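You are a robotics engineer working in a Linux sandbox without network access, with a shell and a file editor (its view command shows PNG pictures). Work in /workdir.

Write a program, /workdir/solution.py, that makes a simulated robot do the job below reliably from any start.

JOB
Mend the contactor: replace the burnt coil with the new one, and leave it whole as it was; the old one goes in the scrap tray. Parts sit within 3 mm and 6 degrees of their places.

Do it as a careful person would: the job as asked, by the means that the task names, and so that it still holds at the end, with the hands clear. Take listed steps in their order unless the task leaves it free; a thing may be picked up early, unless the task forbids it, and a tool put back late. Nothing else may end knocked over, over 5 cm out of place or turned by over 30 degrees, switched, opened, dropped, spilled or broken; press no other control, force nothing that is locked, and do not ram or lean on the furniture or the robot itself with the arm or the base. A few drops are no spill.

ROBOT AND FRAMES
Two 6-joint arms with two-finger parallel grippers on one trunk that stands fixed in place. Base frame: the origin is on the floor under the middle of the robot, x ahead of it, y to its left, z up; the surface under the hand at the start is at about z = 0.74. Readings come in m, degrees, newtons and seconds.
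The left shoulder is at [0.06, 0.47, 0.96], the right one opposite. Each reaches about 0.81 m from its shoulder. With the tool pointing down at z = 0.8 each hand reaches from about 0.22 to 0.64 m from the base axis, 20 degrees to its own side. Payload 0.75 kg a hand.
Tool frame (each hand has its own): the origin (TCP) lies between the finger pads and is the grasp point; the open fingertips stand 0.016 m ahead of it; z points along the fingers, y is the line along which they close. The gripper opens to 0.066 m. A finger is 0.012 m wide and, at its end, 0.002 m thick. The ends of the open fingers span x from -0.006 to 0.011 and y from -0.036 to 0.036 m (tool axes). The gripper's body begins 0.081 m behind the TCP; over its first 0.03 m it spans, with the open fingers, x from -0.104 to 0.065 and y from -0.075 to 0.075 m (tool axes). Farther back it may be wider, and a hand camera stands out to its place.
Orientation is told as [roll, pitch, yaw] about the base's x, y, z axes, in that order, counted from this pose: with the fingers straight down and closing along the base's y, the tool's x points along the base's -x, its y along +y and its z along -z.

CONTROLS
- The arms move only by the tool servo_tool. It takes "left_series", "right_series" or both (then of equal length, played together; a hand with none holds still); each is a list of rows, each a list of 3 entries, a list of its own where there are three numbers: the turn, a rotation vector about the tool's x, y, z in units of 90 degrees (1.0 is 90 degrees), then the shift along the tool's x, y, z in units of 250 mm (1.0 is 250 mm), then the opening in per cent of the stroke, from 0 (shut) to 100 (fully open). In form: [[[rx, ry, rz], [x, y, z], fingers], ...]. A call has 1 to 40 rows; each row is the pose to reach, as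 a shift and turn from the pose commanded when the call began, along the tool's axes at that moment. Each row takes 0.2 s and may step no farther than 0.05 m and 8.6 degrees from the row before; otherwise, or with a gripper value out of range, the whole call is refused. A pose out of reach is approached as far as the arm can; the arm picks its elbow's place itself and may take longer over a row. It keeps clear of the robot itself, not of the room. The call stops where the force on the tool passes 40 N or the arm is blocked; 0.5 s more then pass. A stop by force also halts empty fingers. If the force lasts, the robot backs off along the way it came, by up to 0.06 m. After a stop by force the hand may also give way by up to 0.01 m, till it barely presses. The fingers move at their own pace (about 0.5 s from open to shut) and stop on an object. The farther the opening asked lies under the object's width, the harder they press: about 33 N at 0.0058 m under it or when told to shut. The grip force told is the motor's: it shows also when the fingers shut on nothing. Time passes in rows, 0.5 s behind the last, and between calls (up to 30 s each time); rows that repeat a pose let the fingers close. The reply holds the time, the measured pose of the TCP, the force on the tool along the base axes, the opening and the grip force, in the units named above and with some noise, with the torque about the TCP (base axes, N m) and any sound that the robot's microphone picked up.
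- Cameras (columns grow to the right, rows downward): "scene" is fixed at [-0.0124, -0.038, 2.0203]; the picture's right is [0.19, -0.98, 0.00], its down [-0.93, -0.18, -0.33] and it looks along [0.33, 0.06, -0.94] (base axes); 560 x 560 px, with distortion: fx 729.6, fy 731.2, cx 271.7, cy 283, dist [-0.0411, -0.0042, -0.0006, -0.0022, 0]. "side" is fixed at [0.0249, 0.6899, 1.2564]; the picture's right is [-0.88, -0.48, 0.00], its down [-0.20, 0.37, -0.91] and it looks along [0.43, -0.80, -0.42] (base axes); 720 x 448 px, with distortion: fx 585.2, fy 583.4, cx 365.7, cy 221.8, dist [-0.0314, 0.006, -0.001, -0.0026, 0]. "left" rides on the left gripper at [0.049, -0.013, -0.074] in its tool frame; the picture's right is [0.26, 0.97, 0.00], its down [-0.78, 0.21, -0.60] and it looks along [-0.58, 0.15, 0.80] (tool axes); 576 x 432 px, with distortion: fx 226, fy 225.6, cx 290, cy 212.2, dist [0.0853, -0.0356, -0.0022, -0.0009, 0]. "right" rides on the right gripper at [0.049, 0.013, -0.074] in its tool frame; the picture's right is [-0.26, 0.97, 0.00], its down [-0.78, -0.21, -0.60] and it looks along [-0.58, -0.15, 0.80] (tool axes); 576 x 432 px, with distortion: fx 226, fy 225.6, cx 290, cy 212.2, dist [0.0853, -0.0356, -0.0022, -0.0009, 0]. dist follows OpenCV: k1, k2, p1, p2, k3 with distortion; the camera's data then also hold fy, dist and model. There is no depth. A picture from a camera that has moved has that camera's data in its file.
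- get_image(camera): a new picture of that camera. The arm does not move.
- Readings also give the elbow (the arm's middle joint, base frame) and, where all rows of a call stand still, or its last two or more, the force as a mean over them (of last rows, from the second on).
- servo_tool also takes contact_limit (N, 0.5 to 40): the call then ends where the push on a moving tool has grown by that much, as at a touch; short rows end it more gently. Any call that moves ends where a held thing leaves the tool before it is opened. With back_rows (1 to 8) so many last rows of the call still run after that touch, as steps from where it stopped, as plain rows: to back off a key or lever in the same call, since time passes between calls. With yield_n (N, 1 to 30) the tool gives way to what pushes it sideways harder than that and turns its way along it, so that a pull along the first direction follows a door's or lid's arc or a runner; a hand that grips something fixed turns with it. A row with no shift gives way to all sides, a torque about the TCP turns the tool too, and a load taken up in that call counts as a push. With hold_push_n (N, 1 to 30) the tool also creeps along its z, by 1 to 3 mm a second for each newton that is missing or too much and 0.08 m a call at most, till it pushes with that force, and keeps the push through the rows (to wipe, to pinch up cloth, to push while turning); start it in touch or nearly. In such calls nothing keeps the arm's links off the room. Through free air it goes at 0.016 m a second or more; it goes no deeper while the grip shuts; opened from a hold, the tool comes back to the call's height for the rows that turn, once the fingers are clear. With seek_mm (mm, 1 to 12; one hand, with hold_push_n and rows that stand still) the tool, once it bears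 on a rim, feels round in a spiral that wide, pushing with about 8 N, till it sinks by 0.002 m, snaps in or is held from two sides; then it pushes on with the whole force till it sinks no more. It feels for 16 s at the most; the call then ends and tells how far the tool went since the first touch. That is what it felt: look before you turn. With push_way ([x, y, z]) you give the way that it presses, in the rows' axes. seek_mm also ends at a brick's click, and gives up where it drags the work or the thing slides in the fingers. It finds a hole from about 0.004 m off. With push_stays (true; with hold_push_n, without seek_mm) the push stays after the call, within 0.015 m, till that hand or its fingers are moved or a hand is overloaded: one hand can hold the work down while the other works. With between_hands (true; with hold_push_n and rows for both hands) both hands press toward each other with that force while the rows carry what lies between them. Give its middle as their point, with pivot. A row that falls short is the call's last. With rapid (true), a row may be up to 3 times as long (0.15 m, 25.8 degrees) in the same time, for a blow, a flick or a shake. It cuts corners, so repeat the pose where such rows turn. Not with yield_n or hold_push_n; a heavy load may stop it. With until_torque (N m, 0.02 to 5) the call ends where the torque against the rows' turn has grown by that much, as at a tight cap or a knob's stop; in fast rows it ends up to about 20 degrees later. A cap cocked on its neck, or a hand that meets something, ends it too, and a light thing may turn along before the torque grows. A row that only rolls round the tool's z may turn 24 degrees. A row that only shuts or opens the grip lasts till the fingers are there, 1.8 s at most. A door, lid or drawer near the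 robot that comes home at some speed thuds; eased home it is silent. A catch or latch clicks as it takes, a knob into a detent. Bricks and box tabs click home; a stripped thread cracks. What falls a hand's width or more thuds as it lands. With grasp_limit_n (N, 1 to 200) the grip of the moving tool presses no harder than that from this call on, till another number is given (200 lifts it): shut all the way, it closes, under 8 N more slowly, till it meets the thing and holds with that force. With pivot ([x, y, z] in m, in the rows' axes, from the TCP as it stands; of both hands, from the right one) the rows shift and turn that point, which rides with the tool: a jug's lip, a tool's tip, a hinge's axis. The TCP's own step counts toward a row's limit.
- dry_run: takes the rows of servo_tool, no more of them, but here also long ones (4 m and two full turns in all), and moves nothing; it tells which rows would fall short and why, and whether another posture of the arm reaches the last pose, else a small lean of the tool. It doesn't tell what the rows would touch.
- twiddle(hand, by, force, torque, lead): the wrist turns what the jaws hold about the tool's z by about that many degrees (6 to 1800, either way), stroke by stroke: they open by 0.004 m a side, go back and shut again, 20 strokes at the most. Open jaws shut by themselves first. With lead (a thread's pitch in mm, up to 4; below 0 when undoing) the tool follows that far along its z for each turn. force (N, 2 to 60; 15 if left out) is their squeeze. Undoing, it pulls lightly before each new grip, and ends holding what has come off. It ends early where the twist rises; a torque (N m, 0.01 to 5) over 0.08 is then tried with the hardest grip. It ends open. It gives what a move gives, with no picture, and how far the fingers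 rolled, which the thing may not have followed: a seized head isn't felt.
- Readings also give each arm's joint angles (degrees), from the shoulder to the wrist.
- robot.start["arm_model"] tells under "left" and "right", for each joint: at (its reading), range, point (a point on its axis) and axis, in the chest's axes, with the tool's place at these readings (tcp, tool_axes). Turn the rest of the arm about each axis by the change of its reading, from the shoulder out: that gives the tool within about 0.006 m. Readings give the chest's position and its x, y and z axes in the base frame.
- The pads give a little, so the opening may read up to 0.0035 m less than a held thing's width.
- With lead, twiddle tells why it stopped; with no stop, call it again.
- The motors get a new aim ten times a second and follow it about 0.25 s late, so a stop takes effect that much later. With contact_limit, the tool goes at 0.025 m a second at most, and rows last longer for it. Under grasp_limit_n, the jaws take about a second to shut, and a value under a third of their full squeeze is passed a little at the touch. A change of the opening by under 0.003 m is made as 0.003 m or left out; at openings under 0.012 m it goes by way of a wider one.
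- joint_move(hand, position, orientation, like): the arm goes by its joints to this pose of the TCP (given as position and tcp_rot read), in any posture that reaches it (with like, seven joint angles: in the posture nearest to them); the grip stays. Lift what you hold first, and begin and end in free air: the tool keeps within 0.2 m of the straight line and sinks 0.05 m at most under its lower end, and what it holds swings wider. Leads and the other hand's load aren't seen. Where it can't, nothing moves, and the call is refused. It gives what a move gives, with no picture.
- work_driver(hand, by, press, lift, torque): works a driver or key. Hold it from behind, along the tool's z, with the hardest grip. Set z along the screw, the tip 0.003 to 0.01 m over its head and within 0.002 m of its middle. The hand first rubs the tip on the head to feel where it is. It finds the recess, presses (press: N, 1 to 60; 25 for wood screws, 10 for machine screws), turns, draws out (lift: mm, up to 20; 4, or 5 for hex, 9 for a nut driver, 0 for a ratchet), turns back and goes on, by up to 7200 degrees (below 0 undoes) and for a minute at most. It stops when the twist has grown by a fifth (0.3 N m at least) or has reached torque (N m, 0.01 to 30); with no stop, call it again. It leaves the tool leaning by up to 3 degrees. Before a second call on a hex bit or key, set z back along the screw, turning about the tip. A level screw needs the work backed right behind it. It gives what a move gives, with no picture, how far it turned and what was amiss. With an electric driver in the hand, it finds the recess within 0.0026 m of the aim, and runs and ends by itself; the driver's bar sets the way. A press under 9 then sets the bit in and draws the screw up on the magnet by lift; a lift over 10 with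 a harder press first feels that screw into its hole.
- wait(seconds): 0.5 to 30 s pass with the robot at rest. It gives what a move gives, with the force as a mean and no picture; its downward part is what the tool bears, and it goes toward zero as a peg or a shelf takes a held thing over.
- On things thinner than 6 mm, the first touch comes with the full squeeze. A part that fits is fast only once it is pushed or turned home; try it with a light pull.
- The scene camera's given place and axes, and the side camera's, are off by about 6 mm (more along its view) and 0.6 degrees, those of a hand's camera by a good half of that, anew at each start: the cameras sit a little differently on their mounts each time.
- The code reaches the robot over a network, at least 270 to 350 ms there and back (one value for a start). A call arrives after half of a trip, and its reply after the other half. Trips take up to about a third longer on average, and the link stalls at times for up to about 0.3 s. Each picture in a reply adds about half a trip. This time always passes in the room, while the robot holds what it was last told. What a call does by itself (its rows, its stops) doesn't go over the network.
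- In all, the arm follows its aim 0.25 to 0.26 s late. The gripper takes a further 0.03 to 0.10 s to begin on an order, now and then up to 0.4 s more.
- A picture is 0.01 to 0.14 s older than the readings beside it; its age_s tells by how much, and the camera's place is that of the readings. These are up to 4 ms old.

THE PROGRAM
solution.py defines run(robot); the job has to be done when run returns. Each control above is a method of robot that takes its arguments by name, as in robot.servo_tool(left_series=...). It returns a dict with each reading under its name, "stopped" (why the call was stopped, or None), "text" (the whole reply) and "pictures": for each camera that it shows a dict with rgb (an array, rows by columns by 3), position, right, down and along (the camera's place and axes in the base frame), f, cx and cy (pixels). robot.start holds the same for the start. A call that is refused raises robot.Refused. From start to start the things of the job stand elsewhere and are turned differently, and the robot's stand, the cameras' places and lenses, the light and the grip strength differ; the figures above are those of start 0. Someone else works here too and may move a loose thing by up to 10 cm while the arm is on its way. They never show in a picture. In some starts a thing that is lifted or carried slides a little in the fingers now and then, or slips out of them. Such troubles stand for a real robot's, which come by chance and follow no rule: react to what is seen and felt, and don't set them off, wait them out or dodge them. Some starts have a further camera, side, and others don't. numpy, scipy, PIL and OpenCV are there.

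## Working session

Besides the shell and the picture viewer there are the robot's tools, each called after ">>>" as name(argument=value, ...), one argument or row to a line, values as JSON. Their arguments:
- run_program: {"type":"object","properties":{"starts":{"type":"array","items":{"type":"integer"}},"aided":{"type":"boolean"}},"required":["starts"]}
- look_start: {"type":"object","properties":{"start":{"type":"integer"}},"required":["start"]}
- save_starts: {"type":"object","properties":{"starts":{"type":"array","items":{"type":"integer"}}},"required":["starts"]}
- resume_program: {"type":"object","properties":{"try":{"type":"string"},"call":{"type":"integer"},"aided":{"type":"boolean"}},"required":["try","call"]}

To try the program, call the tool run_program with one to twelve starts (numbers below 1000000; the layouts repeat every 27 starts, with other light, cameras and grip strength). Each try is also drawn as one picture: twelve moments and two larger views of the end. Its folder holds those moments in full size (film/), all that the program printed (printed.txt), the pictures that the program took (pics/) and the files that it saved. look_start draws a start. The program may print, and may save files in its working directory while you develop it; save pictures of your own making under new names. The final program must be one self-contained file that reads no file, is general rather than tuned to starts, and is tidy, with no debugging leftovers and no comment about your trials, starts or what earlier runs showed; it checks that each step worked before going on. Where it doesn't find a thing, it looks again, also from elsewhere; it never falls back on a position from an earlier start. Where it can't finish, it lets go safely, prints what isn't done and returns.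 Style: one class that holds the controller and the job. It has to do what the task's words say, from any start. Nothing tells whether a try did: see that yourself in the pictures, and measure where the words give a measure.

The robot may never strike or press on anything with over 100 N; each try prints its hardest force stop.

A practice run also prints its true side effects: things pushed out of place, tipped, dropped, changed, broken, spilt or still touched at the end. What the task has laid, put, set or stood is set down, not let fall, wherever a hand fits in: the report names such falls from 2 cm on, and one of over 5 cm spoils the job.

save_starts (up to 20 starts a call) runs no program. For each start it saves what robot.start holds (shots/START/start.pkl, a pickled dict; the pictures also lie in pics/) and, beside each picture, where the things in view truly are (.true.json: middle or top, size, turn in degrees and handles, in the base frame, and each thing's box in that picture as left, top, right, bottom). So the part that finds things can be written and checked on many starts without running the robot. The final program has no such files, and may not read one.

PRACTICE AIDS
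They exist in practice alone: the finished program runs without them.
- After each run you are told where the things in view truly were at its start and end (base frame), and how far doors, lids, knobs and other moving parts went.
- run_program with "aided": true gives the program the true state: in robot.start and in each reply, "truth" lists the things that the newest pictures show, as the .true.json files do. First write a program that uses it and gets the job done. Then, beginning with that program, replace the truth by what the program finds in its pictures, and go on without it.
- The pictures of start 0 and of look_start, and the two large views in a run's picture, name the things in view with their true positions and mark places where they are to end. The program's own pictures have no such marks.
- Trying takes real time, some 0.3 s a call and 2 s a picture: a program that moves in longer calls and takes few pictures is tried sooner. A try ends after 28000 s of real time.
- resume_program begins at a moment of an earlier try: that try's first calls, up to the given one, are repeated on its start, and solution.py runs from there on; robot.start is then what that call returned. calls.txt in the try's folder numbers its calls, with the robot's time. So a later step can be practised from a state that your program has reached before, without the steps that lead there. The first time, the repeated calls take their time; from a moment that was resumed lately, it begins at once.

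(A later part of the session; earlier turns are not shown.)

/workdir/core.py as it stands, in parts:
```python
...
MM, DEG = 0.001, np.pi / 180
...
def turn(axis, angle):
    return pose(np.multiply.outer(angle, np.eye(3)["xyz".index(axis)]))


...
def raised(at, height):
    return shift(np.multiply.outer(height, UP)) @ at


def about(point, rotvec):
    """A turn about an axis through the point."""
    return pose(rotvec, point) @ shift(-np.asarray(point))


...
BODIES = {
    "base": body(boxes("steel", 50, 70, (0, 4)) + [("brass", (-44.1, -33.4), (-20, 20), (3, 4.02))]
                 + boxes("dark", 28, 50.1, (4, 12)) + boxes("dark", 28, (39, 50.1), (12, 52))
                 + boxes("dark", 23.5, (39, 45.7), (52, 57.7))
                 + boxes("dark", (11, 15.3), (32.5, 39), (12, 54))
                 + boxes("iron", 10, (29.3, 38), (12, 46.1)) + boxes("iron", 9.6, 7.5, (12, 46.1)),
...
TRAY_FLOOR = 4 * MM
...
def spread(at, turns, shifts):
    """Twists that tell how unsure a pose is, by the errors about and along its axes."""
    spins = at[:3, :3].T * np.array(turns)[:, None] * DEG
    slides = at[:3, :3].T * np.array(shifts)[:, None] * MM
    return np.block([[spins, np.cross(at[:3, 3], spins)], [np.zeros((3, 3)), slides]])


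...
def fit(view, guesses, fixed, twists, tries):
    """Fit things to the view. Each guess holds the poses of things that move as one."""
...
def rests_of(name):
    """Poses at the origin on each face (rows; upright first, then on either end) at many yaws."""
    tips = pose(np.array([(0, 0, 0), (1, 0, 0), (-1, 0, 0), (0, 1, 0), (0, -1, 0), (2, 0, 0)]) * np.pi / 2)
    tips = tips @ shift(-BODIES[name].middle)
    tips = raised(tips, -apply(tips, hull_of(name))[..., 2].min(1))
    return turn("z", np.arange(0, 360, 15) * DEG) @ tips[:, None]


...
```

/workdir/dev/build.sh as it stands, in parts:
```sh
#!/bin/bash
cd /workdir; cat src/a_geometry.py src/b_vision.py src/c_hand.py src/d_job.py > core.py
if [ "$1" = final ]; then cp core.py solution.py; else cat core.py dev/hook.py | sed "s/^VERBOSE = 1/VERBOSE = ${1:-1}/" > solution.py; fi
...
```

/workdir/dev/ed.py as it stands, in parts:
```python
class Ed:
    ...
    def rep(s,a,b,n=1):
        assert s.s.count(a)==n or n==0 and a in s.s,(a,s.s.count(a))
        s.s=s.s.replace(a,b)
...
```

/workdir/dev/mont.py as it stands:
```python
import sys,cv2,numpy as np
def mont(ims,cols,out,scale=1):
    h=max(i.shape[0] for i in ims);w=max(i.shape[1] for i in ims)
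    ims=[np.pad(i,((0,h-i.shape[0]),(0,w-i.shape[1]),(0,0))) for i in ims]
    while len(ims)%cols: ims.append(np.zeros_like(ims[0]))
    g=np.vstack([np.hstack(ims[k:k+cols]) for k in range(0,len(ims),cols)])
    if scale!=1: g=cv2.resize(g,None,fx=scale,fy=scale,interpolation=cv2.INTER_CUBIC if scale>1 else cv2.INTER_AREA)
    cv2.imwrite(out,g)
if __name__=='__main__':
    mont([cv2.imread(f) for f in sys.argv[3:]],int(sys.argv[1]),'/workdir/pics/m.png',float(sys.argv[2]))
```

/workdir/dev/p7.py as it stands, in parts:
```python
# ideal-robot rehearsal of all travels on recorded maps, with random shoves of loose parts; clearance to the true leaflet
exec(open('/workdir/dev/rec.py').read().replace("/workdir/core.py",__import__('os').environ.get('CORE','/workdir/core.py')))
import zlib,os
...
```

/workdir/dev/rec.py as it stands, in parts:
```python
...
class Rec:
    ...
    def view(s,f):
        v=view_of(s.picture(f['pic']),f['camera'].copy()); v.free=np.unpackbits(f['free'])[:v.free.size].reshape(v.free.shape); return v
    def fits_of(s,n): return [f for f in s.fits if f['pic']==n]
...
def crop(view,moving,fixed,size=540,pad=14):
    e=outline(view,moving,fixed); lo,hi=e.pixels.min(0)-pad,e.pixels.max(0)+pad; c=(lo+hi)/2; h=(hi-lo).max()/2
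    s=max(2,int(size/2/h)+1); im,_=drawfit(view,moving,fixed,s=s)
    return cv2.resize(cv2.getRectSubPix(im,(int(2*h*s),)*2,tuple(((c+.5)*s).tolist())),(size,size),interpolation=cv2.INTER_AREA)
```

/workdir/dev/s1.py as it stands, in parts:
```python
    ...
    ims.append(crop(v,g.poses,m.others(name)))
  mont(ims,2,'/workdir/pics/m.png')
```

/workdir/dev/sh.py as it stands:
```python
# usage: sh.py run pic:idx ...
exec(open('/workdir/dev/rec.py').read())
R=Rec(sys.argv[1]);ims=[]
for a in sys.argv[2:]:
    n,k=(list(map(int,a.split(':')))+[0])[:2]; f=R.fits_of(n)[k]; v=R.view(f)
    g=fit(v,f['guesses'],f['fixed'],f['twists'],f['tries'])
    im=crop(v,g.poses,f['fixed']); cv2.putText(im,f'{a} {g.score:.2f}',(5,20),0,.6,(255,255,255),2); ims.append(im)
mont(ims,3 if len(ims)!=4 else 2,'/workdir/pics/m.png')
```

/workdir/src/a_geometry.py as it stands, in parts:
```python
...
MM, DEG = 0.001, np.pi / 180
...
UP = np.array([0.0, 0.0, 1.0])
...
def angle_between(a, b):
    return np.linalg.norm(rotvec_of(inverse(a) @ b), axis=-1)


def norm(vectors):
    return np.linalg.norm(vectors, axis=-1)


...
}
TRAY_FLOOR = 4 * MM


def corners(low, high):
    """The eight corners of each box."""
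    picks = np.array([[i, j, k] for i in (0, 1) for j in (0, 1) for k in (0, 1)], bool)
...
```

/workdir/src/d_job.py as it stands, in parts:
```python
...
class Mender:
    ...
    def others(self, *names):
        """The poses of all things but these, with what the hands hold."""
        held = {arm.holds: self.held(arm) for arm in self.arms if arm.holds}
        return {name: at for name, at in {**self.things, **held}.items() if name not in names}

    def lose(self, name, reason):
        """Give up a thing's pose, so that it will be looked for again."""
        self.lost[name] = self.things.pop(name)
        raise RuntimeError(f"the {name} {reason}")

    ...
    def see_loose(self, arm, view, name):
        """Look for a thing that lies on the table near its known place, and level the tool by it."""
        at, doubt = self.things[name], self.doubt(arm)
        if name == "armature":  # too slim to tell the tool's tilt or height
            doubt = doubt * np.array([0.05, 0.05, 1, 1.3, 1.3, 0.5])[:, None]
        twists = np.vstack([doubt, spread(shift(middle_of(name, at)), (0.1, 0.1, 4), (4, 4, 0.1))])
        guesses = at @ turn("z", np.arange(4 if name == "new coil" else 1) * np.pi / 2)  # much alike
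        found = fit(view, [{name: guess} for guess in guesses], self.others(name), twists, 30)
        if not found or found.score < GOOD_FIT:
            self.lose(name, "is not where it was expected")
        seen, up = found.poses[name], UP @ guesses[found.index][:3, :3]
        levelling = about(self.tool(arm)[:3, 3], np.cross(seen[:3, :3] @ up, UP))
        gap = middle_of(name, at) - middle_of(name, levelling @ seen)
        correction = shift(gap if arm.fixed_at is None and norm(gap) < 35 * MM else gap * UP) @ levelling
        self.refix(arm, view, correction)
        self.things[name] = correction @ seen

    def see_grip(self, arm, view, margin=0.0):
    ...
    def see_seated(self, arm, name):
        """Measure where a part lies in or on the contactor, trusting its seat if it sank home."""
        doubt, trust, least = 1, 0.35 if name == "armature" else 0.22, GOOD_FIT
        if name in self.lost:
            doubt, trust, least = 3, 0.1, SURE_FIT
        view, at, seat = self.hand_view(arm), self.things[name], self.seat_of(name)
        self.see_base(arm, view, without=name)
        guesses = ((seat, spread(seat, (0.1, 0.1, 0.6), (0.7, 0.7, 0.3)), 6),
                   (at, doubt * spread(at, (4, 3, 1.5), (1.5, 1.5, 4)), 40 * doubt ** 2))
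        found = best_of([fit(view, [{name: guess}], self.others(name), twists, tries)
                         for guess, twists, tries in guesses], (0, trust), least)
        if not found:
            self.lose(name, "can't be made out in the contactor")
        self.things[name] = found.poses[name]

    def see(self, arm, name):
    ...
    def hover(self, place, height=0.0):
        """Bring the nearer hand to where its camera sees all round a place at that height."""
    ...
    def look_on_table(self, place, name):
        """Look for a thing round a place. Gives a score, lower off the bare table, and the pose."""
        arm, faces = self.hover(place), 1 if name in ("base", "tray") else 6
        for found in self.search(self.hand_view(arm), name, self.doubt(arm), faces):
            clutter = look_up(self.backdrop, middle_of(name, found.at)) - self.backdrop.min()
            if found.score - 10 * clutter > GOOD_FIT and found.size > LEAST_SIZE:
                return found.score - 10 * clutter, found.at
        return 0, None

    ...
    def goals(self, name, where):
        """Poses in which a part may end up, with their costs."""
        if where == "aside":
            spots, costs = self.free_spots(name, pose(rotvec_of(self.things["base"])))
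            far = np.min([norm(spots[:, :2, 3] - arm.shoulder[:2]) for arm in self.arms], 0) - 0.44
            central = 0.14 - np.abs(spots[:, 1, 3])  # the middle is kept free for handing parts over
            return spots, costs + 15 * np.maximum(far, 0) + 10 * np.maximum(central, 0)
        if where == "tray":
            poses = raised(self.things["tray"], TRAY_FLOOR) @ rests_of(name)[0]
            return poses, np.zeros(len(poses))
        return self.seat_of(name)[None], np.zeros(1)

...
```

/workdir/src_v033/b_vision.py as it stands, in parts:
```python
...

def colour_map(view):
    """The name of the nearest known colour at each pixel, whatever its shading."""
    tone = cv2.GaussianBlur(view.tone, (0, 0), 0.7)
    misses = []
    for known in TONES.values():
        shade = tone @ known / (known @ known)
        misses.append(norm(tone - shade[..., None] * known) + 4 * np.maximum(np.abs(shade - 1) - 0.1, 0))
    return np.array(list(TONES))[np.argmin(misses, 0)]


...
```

```bash
cd /workdir && grep -v " mv \|   fit" runs/034_start101/log.txt | cut -c1-200 | head -40; echo; grep -v " mv \|   fit" runs/033_start99/log.txt | cut -c1-200 | sed -n 1,60p
```

```text
  t=398 p0 grip moved [-0.79  0.77  1.93] [-0.57 -0.74  0.55]
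  t=408 descend touch=True e=[ 0.17 -1.39 25.74] F=[-4.6, 8.3, 12.0]
t=416 call 16 p3 PLAN armature->seat left via=seat up=[ 0. -0.  1.]>[0. 0. 1.] from [319.18 -18.32 763.77] lean 20 span 0.487 roll 25 to [451.49  38.99 809.87] lean 20 span 0.536 roll 57
  t=424 descend touch=False e=[ 1.2  -1.35  1.06] F=[-6.7, 10.2, 4.8]
  t=429 grip 19.5 F=[-4.4, 5.5, -1.8] skew=[ 2.04 -2.4  -3.89] off=[ -0.93 -10.19   0.73]
  t=442 p7 entered [-3.25  1.75  8.06] [ 0.23  0.84 -0.86]
  t=446 descend touch=True e=[-0.01  0.79  8.38] F=[-10.5, 11.7, 14.5]
  t=446 sunk True [-0.12  0.76  0.38] [-0.07  0.19 -0.27]
  t=452 SEATED? armature [ 0.74 -1.13  0.06] [ 0.01  0.   -0.11]
t=452 call 45 p9 PLAN carrier->seat left via=seat up=[ 0. -0.  1.]>[0. 0. 1.] from [421.31 223.92 763.77] lean 20 span 0.404 roll 92 to [451.49  38.99 816.77] lean 20 span 0.536 roll 57
  t=464 descend touch=False e=[-0.43 -0.14 -0.42] F=[-2.5, -0.1, 5.5]
  t=466 grip 31.4 F=[-4.9, 1.2, 5.5] skew=[ 2.22 -1.52 -3.93] off=[-1.4  -9.78 -0.65]
  t=491 p15 entered [0.2  1.37 4.3 ] [ 0.47  0.05 -0.26]
  t=494 descend touch=True e=[ 1.15 -1.84  7.73] F=[-14.1, 12.9, 9.3]
  t=494 sunk True [ 1.22 -1.92 -0.25] [-0.22 -0.14 -0.18]
  t=500 SEATED? carrier [ 0.39 -1.72  0.3 ] [ 0.01 -0.   -0.12]
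t=500 call 82 p17 PLAN cover->seat left via=seat up=[-0.  0.  1.]>[0. 0. 1.] from [299.55 163.35 770.03] lean 15 span 0.351 roll 70 to [451.73  59.42 822.03] lean 15 span 0.535 roll 54
  t=514 descend touch=False e=[ 0.81 -1.09  0.79] F=[1.5, 0.7, 5.9]
  t=518 grip 55.2 F=[-6.4, 5.4, 4.2] skew=[ 0.96 -2.29 -3.9 ] off=[-1.4  -9.78  0.43]
  t=519 p19 grip moved [-2.13  0.62 -0.04] [-0.8  -0.3  -0.79]
  t=533 p21 entered [-0.24  0.22  5.45] [-0.28 -0.23  0.3 ]
  t=540 descend touch=True e=[ 0.52  0.27 10.82] F=[-6.6, 6.3, 11.6]
  t=540 sunk True [0.61 0.25 2.84] [-0.04  0.06  0.26]
  t=545 SEATED? cover [0.13 0.28 0.74] [ 0.02 -0.01 -0.17]
  t=548 grip 0.0 F=[-0.9, 2.0, -6.5] skew=[ 1.57 -2.22 -3.87] off=[ 0.57 -8.33  0.73]
  t=564 call 123 HEARD snap STOP None F=[-20.9, 20.4, 21.2] w=0.0
left []
END t 574.0 calls 127 pics 23 cpu 20

   mount left 0.96 [ 49.13 -12.09 -71.06]
   mount right 0.93 [ 53.6   13.53 -74.15]
  t=8 p0 SEARCH base 0.77/379 [497.79 141.85] up=[0. 0. 1.]; 0.37/369 [ 761.05 -226.18] up=[0. 0. 1.]; 0.31/329 [701.14  49.83] up=[0. 0. 1.];
  t=8 p0 SEARCH tray 0.57/193 [503.08 -70.83] up=[0. 0. 1.]; 0.07/165 [ 464.37 -120.35] up=[0. 0. 1.]; 0.09/189 [ 561.16 -127.49] up=[0. 0. 1.];
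  t=8 p0 SEARCH new coil 0.89/101 [317.82  -3.47] up=[0. 0. 1.]; 0.88/101 [317.54  -3.53] up=[0. 0. 1.]; 0.87/101 [317.58  -3.28] up=[0. 0. 1.];
t=8 call 3 p1 PLAN cover->aside left via=aside up=[0. 0. 1.]>[0. 0. 1.] from [497.79 142.52 822.16] lean 10 span 0.530 roll 60 to [360.   160.66 770.16] lean 10 span 0.407 roll 57
  t=32 descend touch=False e=[ 0.6   0.43 -0.58] F=[-1.5, 2.3, 4.7]
  t=35 grip 55.1 F=[-9.3, 7.0, 4.4] skew=[ 0.06  3.59 -0.49] off=[-1.11  4.65  1.48]
  t=39 call 15 HEARD pop STOP None F=[2.9, -2.4, 5.7] w=55.1
  t=46 descend touch=True e=[-0.2  -0.62 25.02] F=[-6.9, 7.1, 18.8]
t=51 call 26 p5 PLAN carrier->aside left via=aside up=[0. 0. 1.]>[0. 0. 1.] from [497.79 144.1  817.03] lean 15 span 0.519 roll 65 to [459.99 302.24 764.03] lean 15 span 0.416 roll 92
  t=64 descend touch=False e=[ 0.65 -0.88  1.37] F=[0.1, 0.2, 6.2]
  t=69 grip 31.2 F=[5.8, -3.6, -1.1] skew=[-0.34  3.38 -0.7 ] off=[-0.56  4.12  2.3 ]
  t=81 descend touch=True e=[ 2.98 -1.49 21.61] F=[-3.3, 0.8, 15.3]
t=86 call 52 p9 PLAN armature->aside left via=aside up=[0. 0. 1.]>[0. 0. 1.] from [497.79 144.1  810.13] lean 15 span 0.518 roll 63 to [359.99 322.24 764.03] lean 15 span 0.315 roll 97
  t=98 descend touch=False e=[-0.1   0.21  0.31] F=[-2.0, 1.5, 5.6]
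  t=100 grip 19.5 F=[-11.8, 8.3, 2.4] skew=[-0.16  3.5  -0.59] off=[-0.31  4.01  1.94]
  t=110 descend touch=True e=[ 0.36 -0.16 23.45] F=[-7.9, 6.2, 22.7]
t=116 call 72 p13 PLAN burnt coil->tray left via=aside up=[0. 0. 1.]>[0. 0. 1.] from [497.79 144.1  782.03] lean 15 span 0.517 roll 64 to [398.41  41.59 770.03] lean 15 span 0.495 roll -15
  t=133 descend touch=False e=[-0.28  0.64 -1.56] F=[-10.9, 8.2, 5.2]
  t=136 grip 47.3 F=[-11.0, 5.9, 3.3] skew=[-0.38  3.44 -0.51] off=[-0.69  4.54  1.97]
  t=147 descend touch=True e=[ 0.98 -2.54 27.22] F=[-7.8, 12.3, 13.6]
t=152 call 97 p17 PLAN burnt coil->tray right via=tray up=[-0. -0.  1.]>[0. 0. 1.] from [398.99  32.91 769.37] lean 25 span 0.524 roll 19 to [499.31 -74.61 773.37] lean 25 span 0.507 roll -6
   mount right 0.94 [ 53.54  13.69 -74.26]
Trouble: the burnt coil is not where it was expected.
  t=177 p18 SEARCH burnt coil 0.19/134 [241.82   0.35] up=[0. 0. 1.]; 0.11/106 [239.3  176.12] up=[0. 0. 1.]; 0.12/115 [240.14 141.25] up=[0. 0. 1.];
  t=184 p19 SEARCH burnt coil 0.56/195 [226.64  62.56] up=[ 0.  0. -1.]; 0.76/75 [388.4  -60.75] up=[ 0.  0. -1.]; 0.34/226 [219.77  28.99] up=[-1.  0.  0.];
  t=200 p20 SEARCH burnt coil 0.90/107 [395.18 -61.73] up=[ 0.  0. -1.]; 0.89/109 [394.51 -60.62] up=[ 0.  0. -1.]; 0.88/108 [394.33 -59.88] up=[ 0.  0. -1.];
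  t=215 p21 SEARCH burnt coil 0.75/115 [392.29 -56.92] up=[ 0.  0. -1.];
  t=234 p22 SEARCH burnt coil 0.76/119 [392.79 -58.32] up=[ 0.  0. -1.]; 0.39/181 [224.16 128.64] up=[0. 1. 0.];
  t=254 p23 PERCH burnt coil 0.00
  t=265 p24 SEARCH burnt coil 0.84/140 [395.95 -57.9 ] up=[ 0.  0. -1.]; 0.84/137 [397.12 -60.17] up=[ 0.  0. -1.];
t=265 call 118 p25 PLAN burnt coil->tray left via=aside up=[ 0.  0. -1.]>[0. 1. 0.] from [387.02 -49.34 773.31] lean -35 span 0.504 roll 131 to [380.   -62.69 775.37] lean 55 span 0.494 roll 124
  t=302 descend touch=False e=[0.47 0.62 0.84] F=[-3.6, 7.3, 6.8]
  t=303 grip 47.6 F=[-2.3, 3.3, 5.7] skew=[ 3.01  1.55 -0.42] off=[-0.69  4.54 -1.65]
  t=320 descend touch=True e=[ 0.63 -0.33 12.43] F=[-11.1, 11.4, 11.8]
t=325 call 145 p29 PLAN burnt coil->tray right via=tray up=[-0.  1. -0.]>[0. 0. 1.] from [383.13 -96.01 772.65] lean -50 span 0.396 roll 43 to [493.42 -70.85 771.4 ] lean 40 span 0.503 roll 93
   mount right 0.94 [ 53.54  13.69 -74.26]
   mount right 0.97 [ 53.56  13.39 -74.47]
  t=353 descend touch=False e=[-0.19 -0.28 -0.56] F=[-6.9, -5.1, 6.5]
  t=354 grip 47.7 F=[-9.2, -5.4, 8.3] skew=[-0.16  2.01  0.  ] off=[-17.32   5.2    1.4 ]
  t=368 descend touch=True e=[ 0.33  2.65 24.73] F=[-14.1, -15.8, 11.4]
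t=374 call 170 p33 PLAN new coil->seat left via=seat up=[0. 0. 1.]>[0. 0. 1.] from [317.23  -3.16 770.16] lean 10 span 0.510 roll -44 to [497.79 142.52 782.16] lean 10 span 0.527 roll 60
  t=398 descend touch=False e=[ 0.82 -0.34  0.14] F=[-3.0, 3.7, 5.2]
  t=400 grip 47.3 F=[-2.8, 6.8, 6.0] skew=[ 1.99  2.66 -0.44] off=[-1.11  4.65 -0.1 ]
  t=419 p38 entered [ 1.63 -1.67 32.19] [-0.49  0.17  0.09]
  t=432 descend touch=True e=[ 0.93 -0.8   6.99] F=[-7.9, 6.2, 15.0]
  t=432 sunk True [ 0.63 -0.68 -1.01] [ 0.23  0.56 -0.26]
  t=438 SEATED? new coil [ 0.5  -0.69  0.19] [0.01 0.01 0.18]
t=438 call 211 p40 PLAN armature->seat left via=seat up=[0. 0. 1.]>[0. 0. 1.] from [362.49 319.69 764.03] lean 15 span 0.318 roll 100 to [497.79 144.1  810.13] lean 15 span 0.518 roll 64
  t=450 descend touch=False e=[-0.08 -0.56 -0.  ] F=[1.8, -0.3, 6.4]
  t=452 grip 19.5 F=[-6.7, 2.1, 5.2] skew=[-1.13  2.84 -0.52] off=[-1.11  4.65  5.23]
  t=458 p43 grip moved [ 0.07 -0.88 -1.98] [ 0.13 -0.53 -0.04]
  t=467 p44 entered [0.04 0.35 6.9 ] [ 0.46  0.28 -0.06]
  t=471 descend touch=True e=[ 0.95 -1.13  7.61] F=[-1.9, 2.9, 14.7]
  t=471 sunk True [ 0.9  -1.03 -0.4 ] [ 0.26  0.13 -0.15]
  t=477 SEATED? armature [ 0.71 -0.54  0.02] [-0.    0.   -0.17]
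t=477 call 240 p46 PLAN carrier->seat left via=seat up=[0. 0. 1.]>[0. 0. 1.] from [463.18 301.32 764.03] lean 15 span 0.419 roll 90 to [497.79 144.1  817.03] lean 15 span 0.519 roll 64
  t=488 descend touch=False e=[0.27 0.16 1.08] F=[-3.0, 1.1, 6.2]
  t=490 grip 31.3 F=[-2.0, 1.8, 7.6] skew=[-1.15  2.88 -0.52] off=[-1.11  4.65  2.81]
```

```bash
cd /workdir && cat > dev/t20.py <<'E'
exec(open('/workdir/dev/rec.py').read())
R=Rec('033_start99'); ims=[]
for n in (16,20,21,24,25,32):
    fs=R.fits_of(n); f=fs[0]; v=R.view(f)
    best=max([x for x in fs if x['found'] and 'burnt coil' in x['found']['poses']],key=lambda x:x['found']['score'])
    im=crop(v,best['found']['poses'],best['fixed'],pad=20); cv2.putText(im,f'{n} {best["found"]["score"]:.2f} up {best["found"]["poses"]["burnt coil"][2,2]:.0f}',(5,20),0,.6,(255,255,255),2); ims.append(im)
mont(ims,3,'/workdir/pics/m.png')
E
python3 dev/t20.py
```

```text
(no output)
```

View /workdir/pics/m.png

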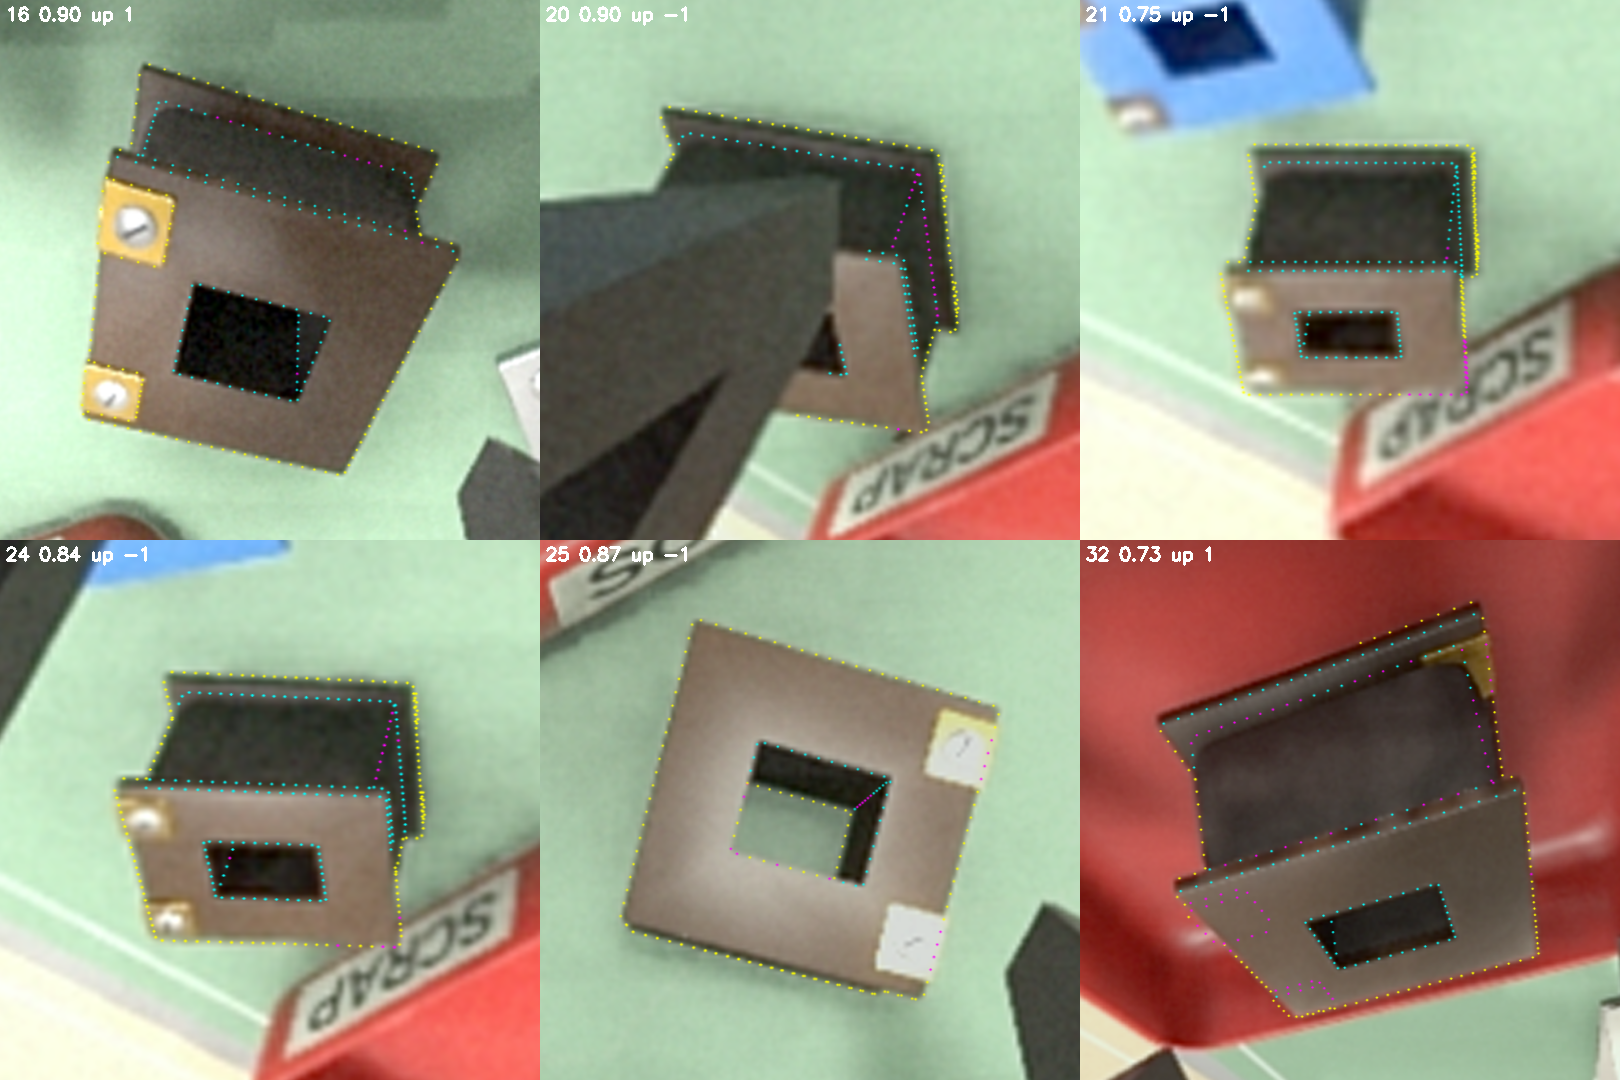

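```bash
cd /workdir && cat > dev/t23.py <<'E'
exec(open('/workdir/dev/rec.py').read())
mid=np.array([0,0,15*MM])
LIKES=np.array([about(mid,(f,0,0))@turn('z',k*np.pi/2) for f in (0,np.pi) for k in range(4)])
out=[]
for run in sys.argv[1:]:
  for d in sorted(glob.glob(f'/workdir/runs/{run}')):
    R=Rec(d.split('/')[-1]); seen=set()
    for f in R.fits[::-1]:
        if not f['found'] or len(f['found']['poses'])!=1 or f['found']['score']<.45: continue
        name=list(f['found']['poses'])[0]
        if 'coil' not in name or (f['pic'],name) in seen or f['camera'][2,3]>1.5: continue
        seen.add((f['pic'],name))
        kind={30:'loose',6:'seat',40:'seat/grip',1:'search',12:'grip'}.get(f['tries'],'?')
        if f['tries']==40 and len(R.fits_of(f['pic']))>=3 and R.fits_of(f['pic'])[0]['tries']==1: kind='grip'
        if kind=='grip' : continue
        v=R.view(f); at=f['found']['poses'][name]
        fs=[fit(v,[{name:l}],f['fixed'],spread(at,(.5,)*3,(.7,)*3),1) for l in at@LIKES]
        ev=np.array([x.evidence if x else 0 for x in fs])
        out.append((ev[0]-ev[1:].max(),d.split('/')[-1],f['pic'],name,kind,round(at[2,2]),ev.round(0),round(fs[0].size)))
out.sort(key=lambda o:o[0])
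for o in out[:28]: print(f'{o[0]:.1f}',*o[1:])
m=np.array([o[0] for o in out]); print(len(m),np.percentile(m,[5,10,25,50,75]))
E
time python3 dev/t23.py '033_*' '030_*'
```

```text
-35.3 033_start99 26 burnt coil loose -1 [114. -11. 114. -11.  81. -33. 149. -42.] 255
-28.6 033_start99 25 burnt coil loose -1 [117.  10. 117.  22.  96.   0. 146.  -4.] 247
-24.9 033_start99 28 burnt coil loose 0 [ 98.  12.  97.  18.  83. -11. 123.  13.] 251
-19.6 033_start99 32 burnt coil loose 1 [ 86.   2.  89.  23. 105.  28. 104.  28.] 290
-15.0 033_start99 29 burnt coil loose 0 [56. 31. 57. 24. 70. 48. 71. 46.] 195
-11.9 033_start99 30 burnt coil loose 0 [61. 32. 58. 29. 73. 51. 73. 51.] 222
-4.9 033_start99 19 burnt coil search -1 [25. 25. 23. 30. 24. 25. 21. 24.] 76
-3.0 033_start95 17 burnt coil loose 1 [83. 20. 84. 23. 85. 38. 86. 37.] 279
2.6 033_start99 24 burnt coil search -1 [61. 23. 56. 29. 49. 27. 59. 15.] 138
3.0 033_start99 21 burnt coil search -1 [40. 25. 36. 28. 33. 26. 37. 22.] 116
3.4 033_start95 18 burnt coil loose 1 [91. 20. 80. 29. 88. 44. 84. 49.] 319
3.7 033_start99 22 burnt coil search -1 [44. 28. 40. 31. 34. 27. 39. 24.] 120
3.8 033_start138 22 new coil search 1 [ 40. -13.  36. -17.   8. -14.   9. -14.] 126
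7.5 033_start99 20 burnt coil search -1 [54. 26. 46. 31. 39. 26. 45. 23.] 109
11.3 030_start89 23 new coil search 1 [ 76.   7.  40. -22.  64.   5.  64.  -7.] 237
13.7 033_start116 17 new coil loose 1 [170. -19. 107.  36. 142.  51. 157.  63.] 381
16.0 030_start86 17 burnt coil loose 1 [130.  -3.  89.  -2. 114.   7. 109.  12.] 294
16.3 030_start87 26 new coil seat/grip 1 [114. -29.  70. -45.  98. -16.  94. -19.] 274
17.6 030_start90 20 burnt coil search 1 [147.  16.  93.  14. 129.  39. 117.  28.] 309
18.7 030_start89 17 new coil loose 1 [129. -11.  62.  -6.  97.   8. 111.   9.] 301
20.1 033_start138 26 new coil loose 1 [133.  -9.  78.  -3. 103.  17. 113.  20.] 308
21.4 033_start94 17 new coil loose 1 [123.   1.  84.  -6.  97.  19. 101.  16.] 255
21.8 030_start87 20 new coil loose 1 [121.   8.  78. -11.  97.  30.  99.  24.] 310
22.0 030_start92 17 burnt coil loose 1 [133. -10.  82.   0. 111.  11. 106.  14.] 280
22.1 033_start97 17 new coil loose 1 [108. -32.  56. -13.  86.  -1.  85.   1.] 300
22.6 033_start143 24 new coil loose 1 [154. -18.  84. -12. 112.  10. 131.  11.] 340
22.8 030_start89 20 new coil loose 1 [150. -20.  83. -11. 110.   1. 127.   2.] 330
23.0 033_start97 16 burnt coil loose 1 [108.  -7.  62. -16.  86.  11.  84.  12.] 283
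173 [ 2.85 16.52 26.37 33.62 40.89]
real	0m43.570s
user	0m43.231s
sys	0m0.472s
```

```bash
cd /workdir && cat > /tmp/e2.py <<'E'
exec(open('/workdir/dev/ed.py').read())
with Ed('src/b_vision.py') as e:
    e.rep('''def colour_map(view):
''','''def told_apart(view, name, at, others):
    """A thing's pose; a coil is also tried turned and flipped, as only its terminals tell its way."""
    if "coil" not in name:
        return at
    flips = about(BODIES[name].middle, np.outer([0, np.pi], [1, 0, 0]))
    likes = (at @ flips[:, None] @ turn("z", np.arange(4) * np.pi / 2)).reshape(-1, 4, 4)
    fits = [fit(view, [{name: like}], others, spread(at, [0.5] * 3, [0.7] * 3), 1) for like in likes]
    evidence = np.array([found.evidence if found else 0 for found in fits])
    return likes[evidence.argmax()] if evidence.max() > evidence[0] + 8 else at


def colour_map(view):
''')
with Ed('src/d_job.py') as e:
    e.rep('''np.arange(4 if name == "new coil" else 1) * np.pi / 2)  # much alike''','''np.arange(2 if "coil" in name else 1) * np.pi / 2)  # nearly square''')
    e.rep('''        self.things[name] = correction @ seen
''','''        self.things[name] = told_apart(view, name, correction @ seen, self.others(name))
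''')
    e.rep('''            self.lose(name, "can't be made out in the contactor")
        self.things[name] = found.poses[name]
''','''            self.lose(name, "can't be made out in the contactor")
        self.things[name] = told_apart(view, name, found.poses[name], self.others(name))
''')
    e.rep('''            poses = raised(self.things["tray"], TRAY_FLOOR) @ rests_of(name)[0]
            return poses, np.zeros(len(poses))
''','''            poses = raised(self.things["tray"], TRAY_FLOOR) @ rests_of(name).reshape(-1, 4, 4)
            return poses, 4.0 * (poses[:, 2, 2] < 0.5)
''')
E
python3 /tmp/e2.py && dev/build.sh 2 && grep -n "2 if \"coil\"" -B6 -A12 src/d_job.py
```

```text
1460 core.py
303-    def see_loose(self, arm, view, name):
304-        """Look for a thing that lies on the table near its known place, and level the tool by it."""
305-        at, doubt = self.things[name], self.doubt(arm)
306-        if name == "armature":  # too slim to tell the tool's tilt or height
307-            doubt = doubt * np.array([0.05, 0.05, 1, 1.3, 1.3, 0.5])[:, None]
308-        twists = np.vstack([doubt, spread(shift(middle_of(name, at)), (0.1, 0.1, 4), (4, 4, 0.1))])
309:        guesses = at @ turn("z", np.arange(2 if "coil" in name else 1) * np.pi / 2)  # nearly square
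310-        found = fit(view, [{name: guess} for guess in guesses], self.others(name), twists, 30)
311-        if not found or found.score < GOOD_FIT:
312-            self.lose(name, "is not where it was expected")
313-        seen, up = found.poses[name], UP @ guesses[found.index][:3, :3]
314-        levelling = about(self.tool(arm)[:3, 3], np.cross(seen[:3, :3] @ up, UP))
315-        gap = middle_of(name, at) - middle_of(name, levelling @ seen)
316-        correction = shift(gap if arm.fixed_at is None and norm(gap) < 35 * MM else gap * UP) @ levelling
317-        self.refix(arm, view, correction)
318-        self.things[name] = told_apart(view, name, correction @ seen, self.others(name))
319-
320-    def see_grip(self, arm, view, margin=0.0):
321-        """Measure how the held part sits; a change has to fit better by the margin. False if unseen."""
```

```bash
cd /workdir && cat > /tmp/e3.py <<'E'
exec(open('/workdir/dev/ed.py').read())
with Ed('src/b_vision.py') as e:
    e.rep('''    flips = about(BODIES[name].middle, np.outer([0, np.pi], [1, 0, 0]))
    likes = (at @ flips[:, None] @ turn("z", np.arange(4) * np.pi / 2)).reshape(-1, 4, 4)
''','''    likes = at @ COIL_LIKES
''')
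with Ed('src/a_geometry.py') as e:
    e.rep('''TRAY_FLOOR = 4 * MM
''','''TRAY_FLOOR = 4 * MM
# The turns and flips that leave a coil's outline much the same.
COIL_LIKES = np.array([about(15 * MM * UP, (flip, 0, 0)) @ turn("z", quarter * np.pi / 2)
                       for flip in (0, np.pi) for quarter in range(4)])
''')
with Ed('src/d_job.py') as e:
    e.rep('''guesses = at @ turn("z", np.arange(2 if "coil" in name else 1) * np.pi / 2)  # nearly square''','''guesses = at @ COIL_LIKES[:2 if "coil" in name else 1]''')
E
python3 /tmp/e3.py && dev/build.sh 2 && cat > dev/t24.py <<'E'
exec(open('/workdir/dev/rec.py').read())
n=bad=0; rng=np.random.default_rng(0)
for run in sys.argv[1:]:
  for d in sorted(glob.glob(f'/workdir/runs/{run}')):
    R=Rec(d.split('/')[-1])
    for f in R.fits:
        if not f['found'] or len(f['found']['poses'])!=1 or f['tries']!=30 or f['found']['score']<.45: continue
        name=list(f['found']['poses'])[0]
        if 'coil' not in name: continue
        v=R.view(f); true=f['found']['poses'][name]; g0=min([g[name] for g in f['guesses']],key=lambda g:angle_between(g,true))
        k=rng.integers(8); at=g0@COIL_LIKES[k]
        found=fit(v,[{name:g} for g in at@COIL_LIKES[:2]],f['fixed'],f['twists'],30)
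        got=told_apart(v,name,found.poses[name],f['fixed']); n+=1
        a=angle_between(got,true)/DEG; dist=norm(got[:3,3]-true[:3,3])*1000
        if a>3 or dist>2.5 or found.score<.55: bad+=1; print(d.split('/')[-1],f['pic'],name,k,f'{found.score:.2f} a={a:.0f} d={dist:.1f}')
print(n,bad)
E
time python3 dev/t24.py '033_*' '030_*'
```

```text
1462 core.py
033_start95 17 burnt coil 5 0.70 a=180 d=30.2
033_start95 18 burnt coil 4 0.71 a=180 d=30.2
033_start99 25 burnt coil 3 0.87 a=180 d=30.0
033_start99 26 burnt coil 7 0.66 a=180 d=30.4
033_start99 28 burnt coil 1 0.79 a=180 d=30.0
033_start99 29 burnt coil 4 0.81 a=180 d=30.3
033_start99 30 burnt coil 5 0.76 a=180 d=30.2
033_start99 32 burnt coil 6 0.83 a=180 d=30.3
030_start82 26 new coil 2 0.50 a=0 d=0.3
030_start83 18 burnt coil 2 0.54 a=0 d=0.2
030_start85 17 burnt coil 2 0.55 a=0 d=0.2
030_start85 20 burnt coil 2 0.52 a=0 d=0.1
030_start92 24 new coil 7 0.69 a=5 d=3.4
141 13
real	2m29.119s
user	2m35.230s
sys	0m4.546s
```

```bash
cd /workdir && python3 dev/sh.py 033_start95 16 17 18 19
```

```text
(no output)
```

View /workdir/pics/m.png

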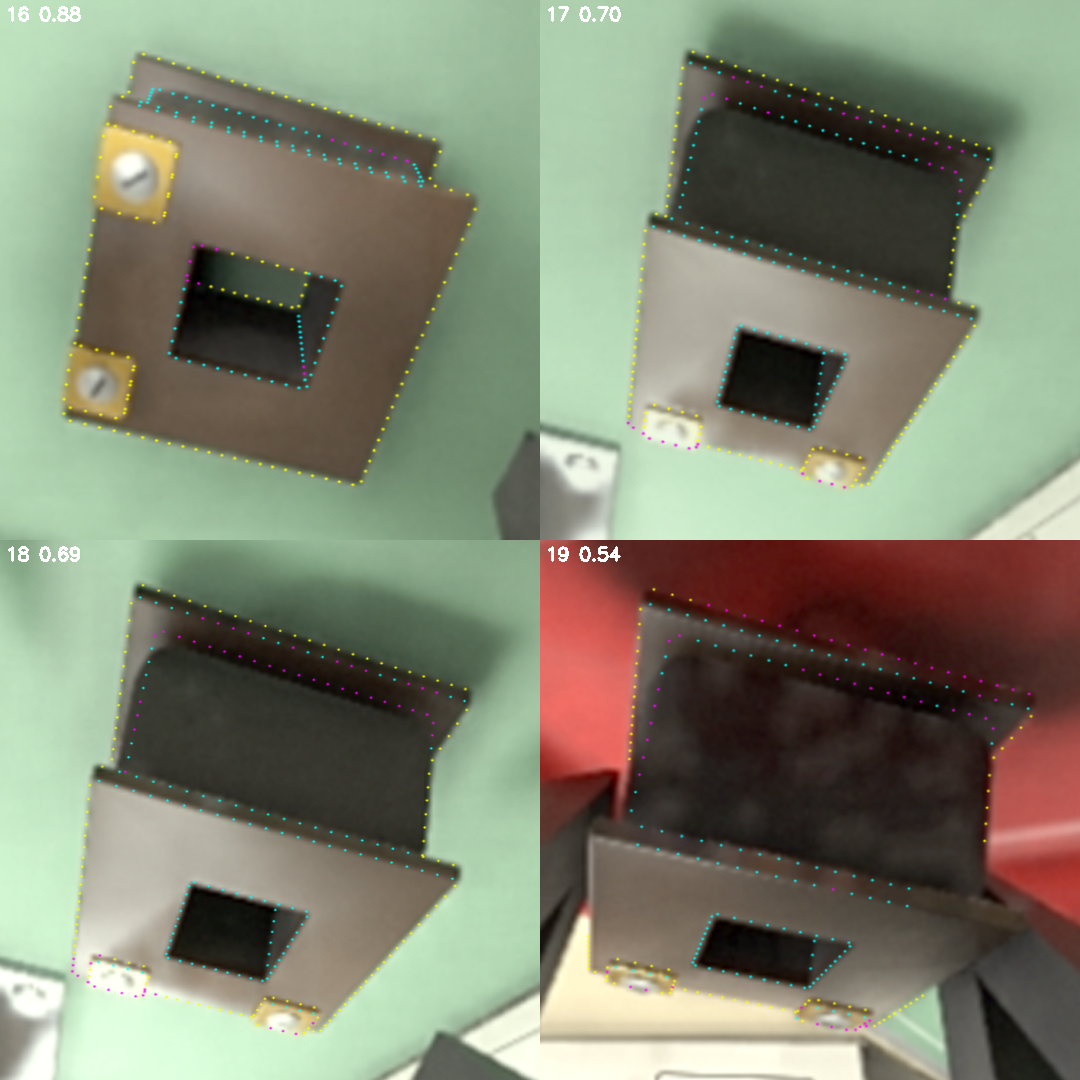

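```bash
cd /workdir && cat > /tmp/e4.py <<'E'
exec(open('/workdir/dev/ed.py').read())
with Ed('src/d_job.py') as e:
    e.rep('''        arm, faces = self.hover(place), 1 if name in ("base", "tray") else 6
''','''        faces = 1 if name in ("base", "tray") else 5 if "coil" in name else 6  # a coil's flip shows later
        arm = self.hover(place)
''')
E
python3 /tmp/e4.py && dev/build.sh 2; awk 'length>108' src/*.py
```

```text
1463 core.py
```

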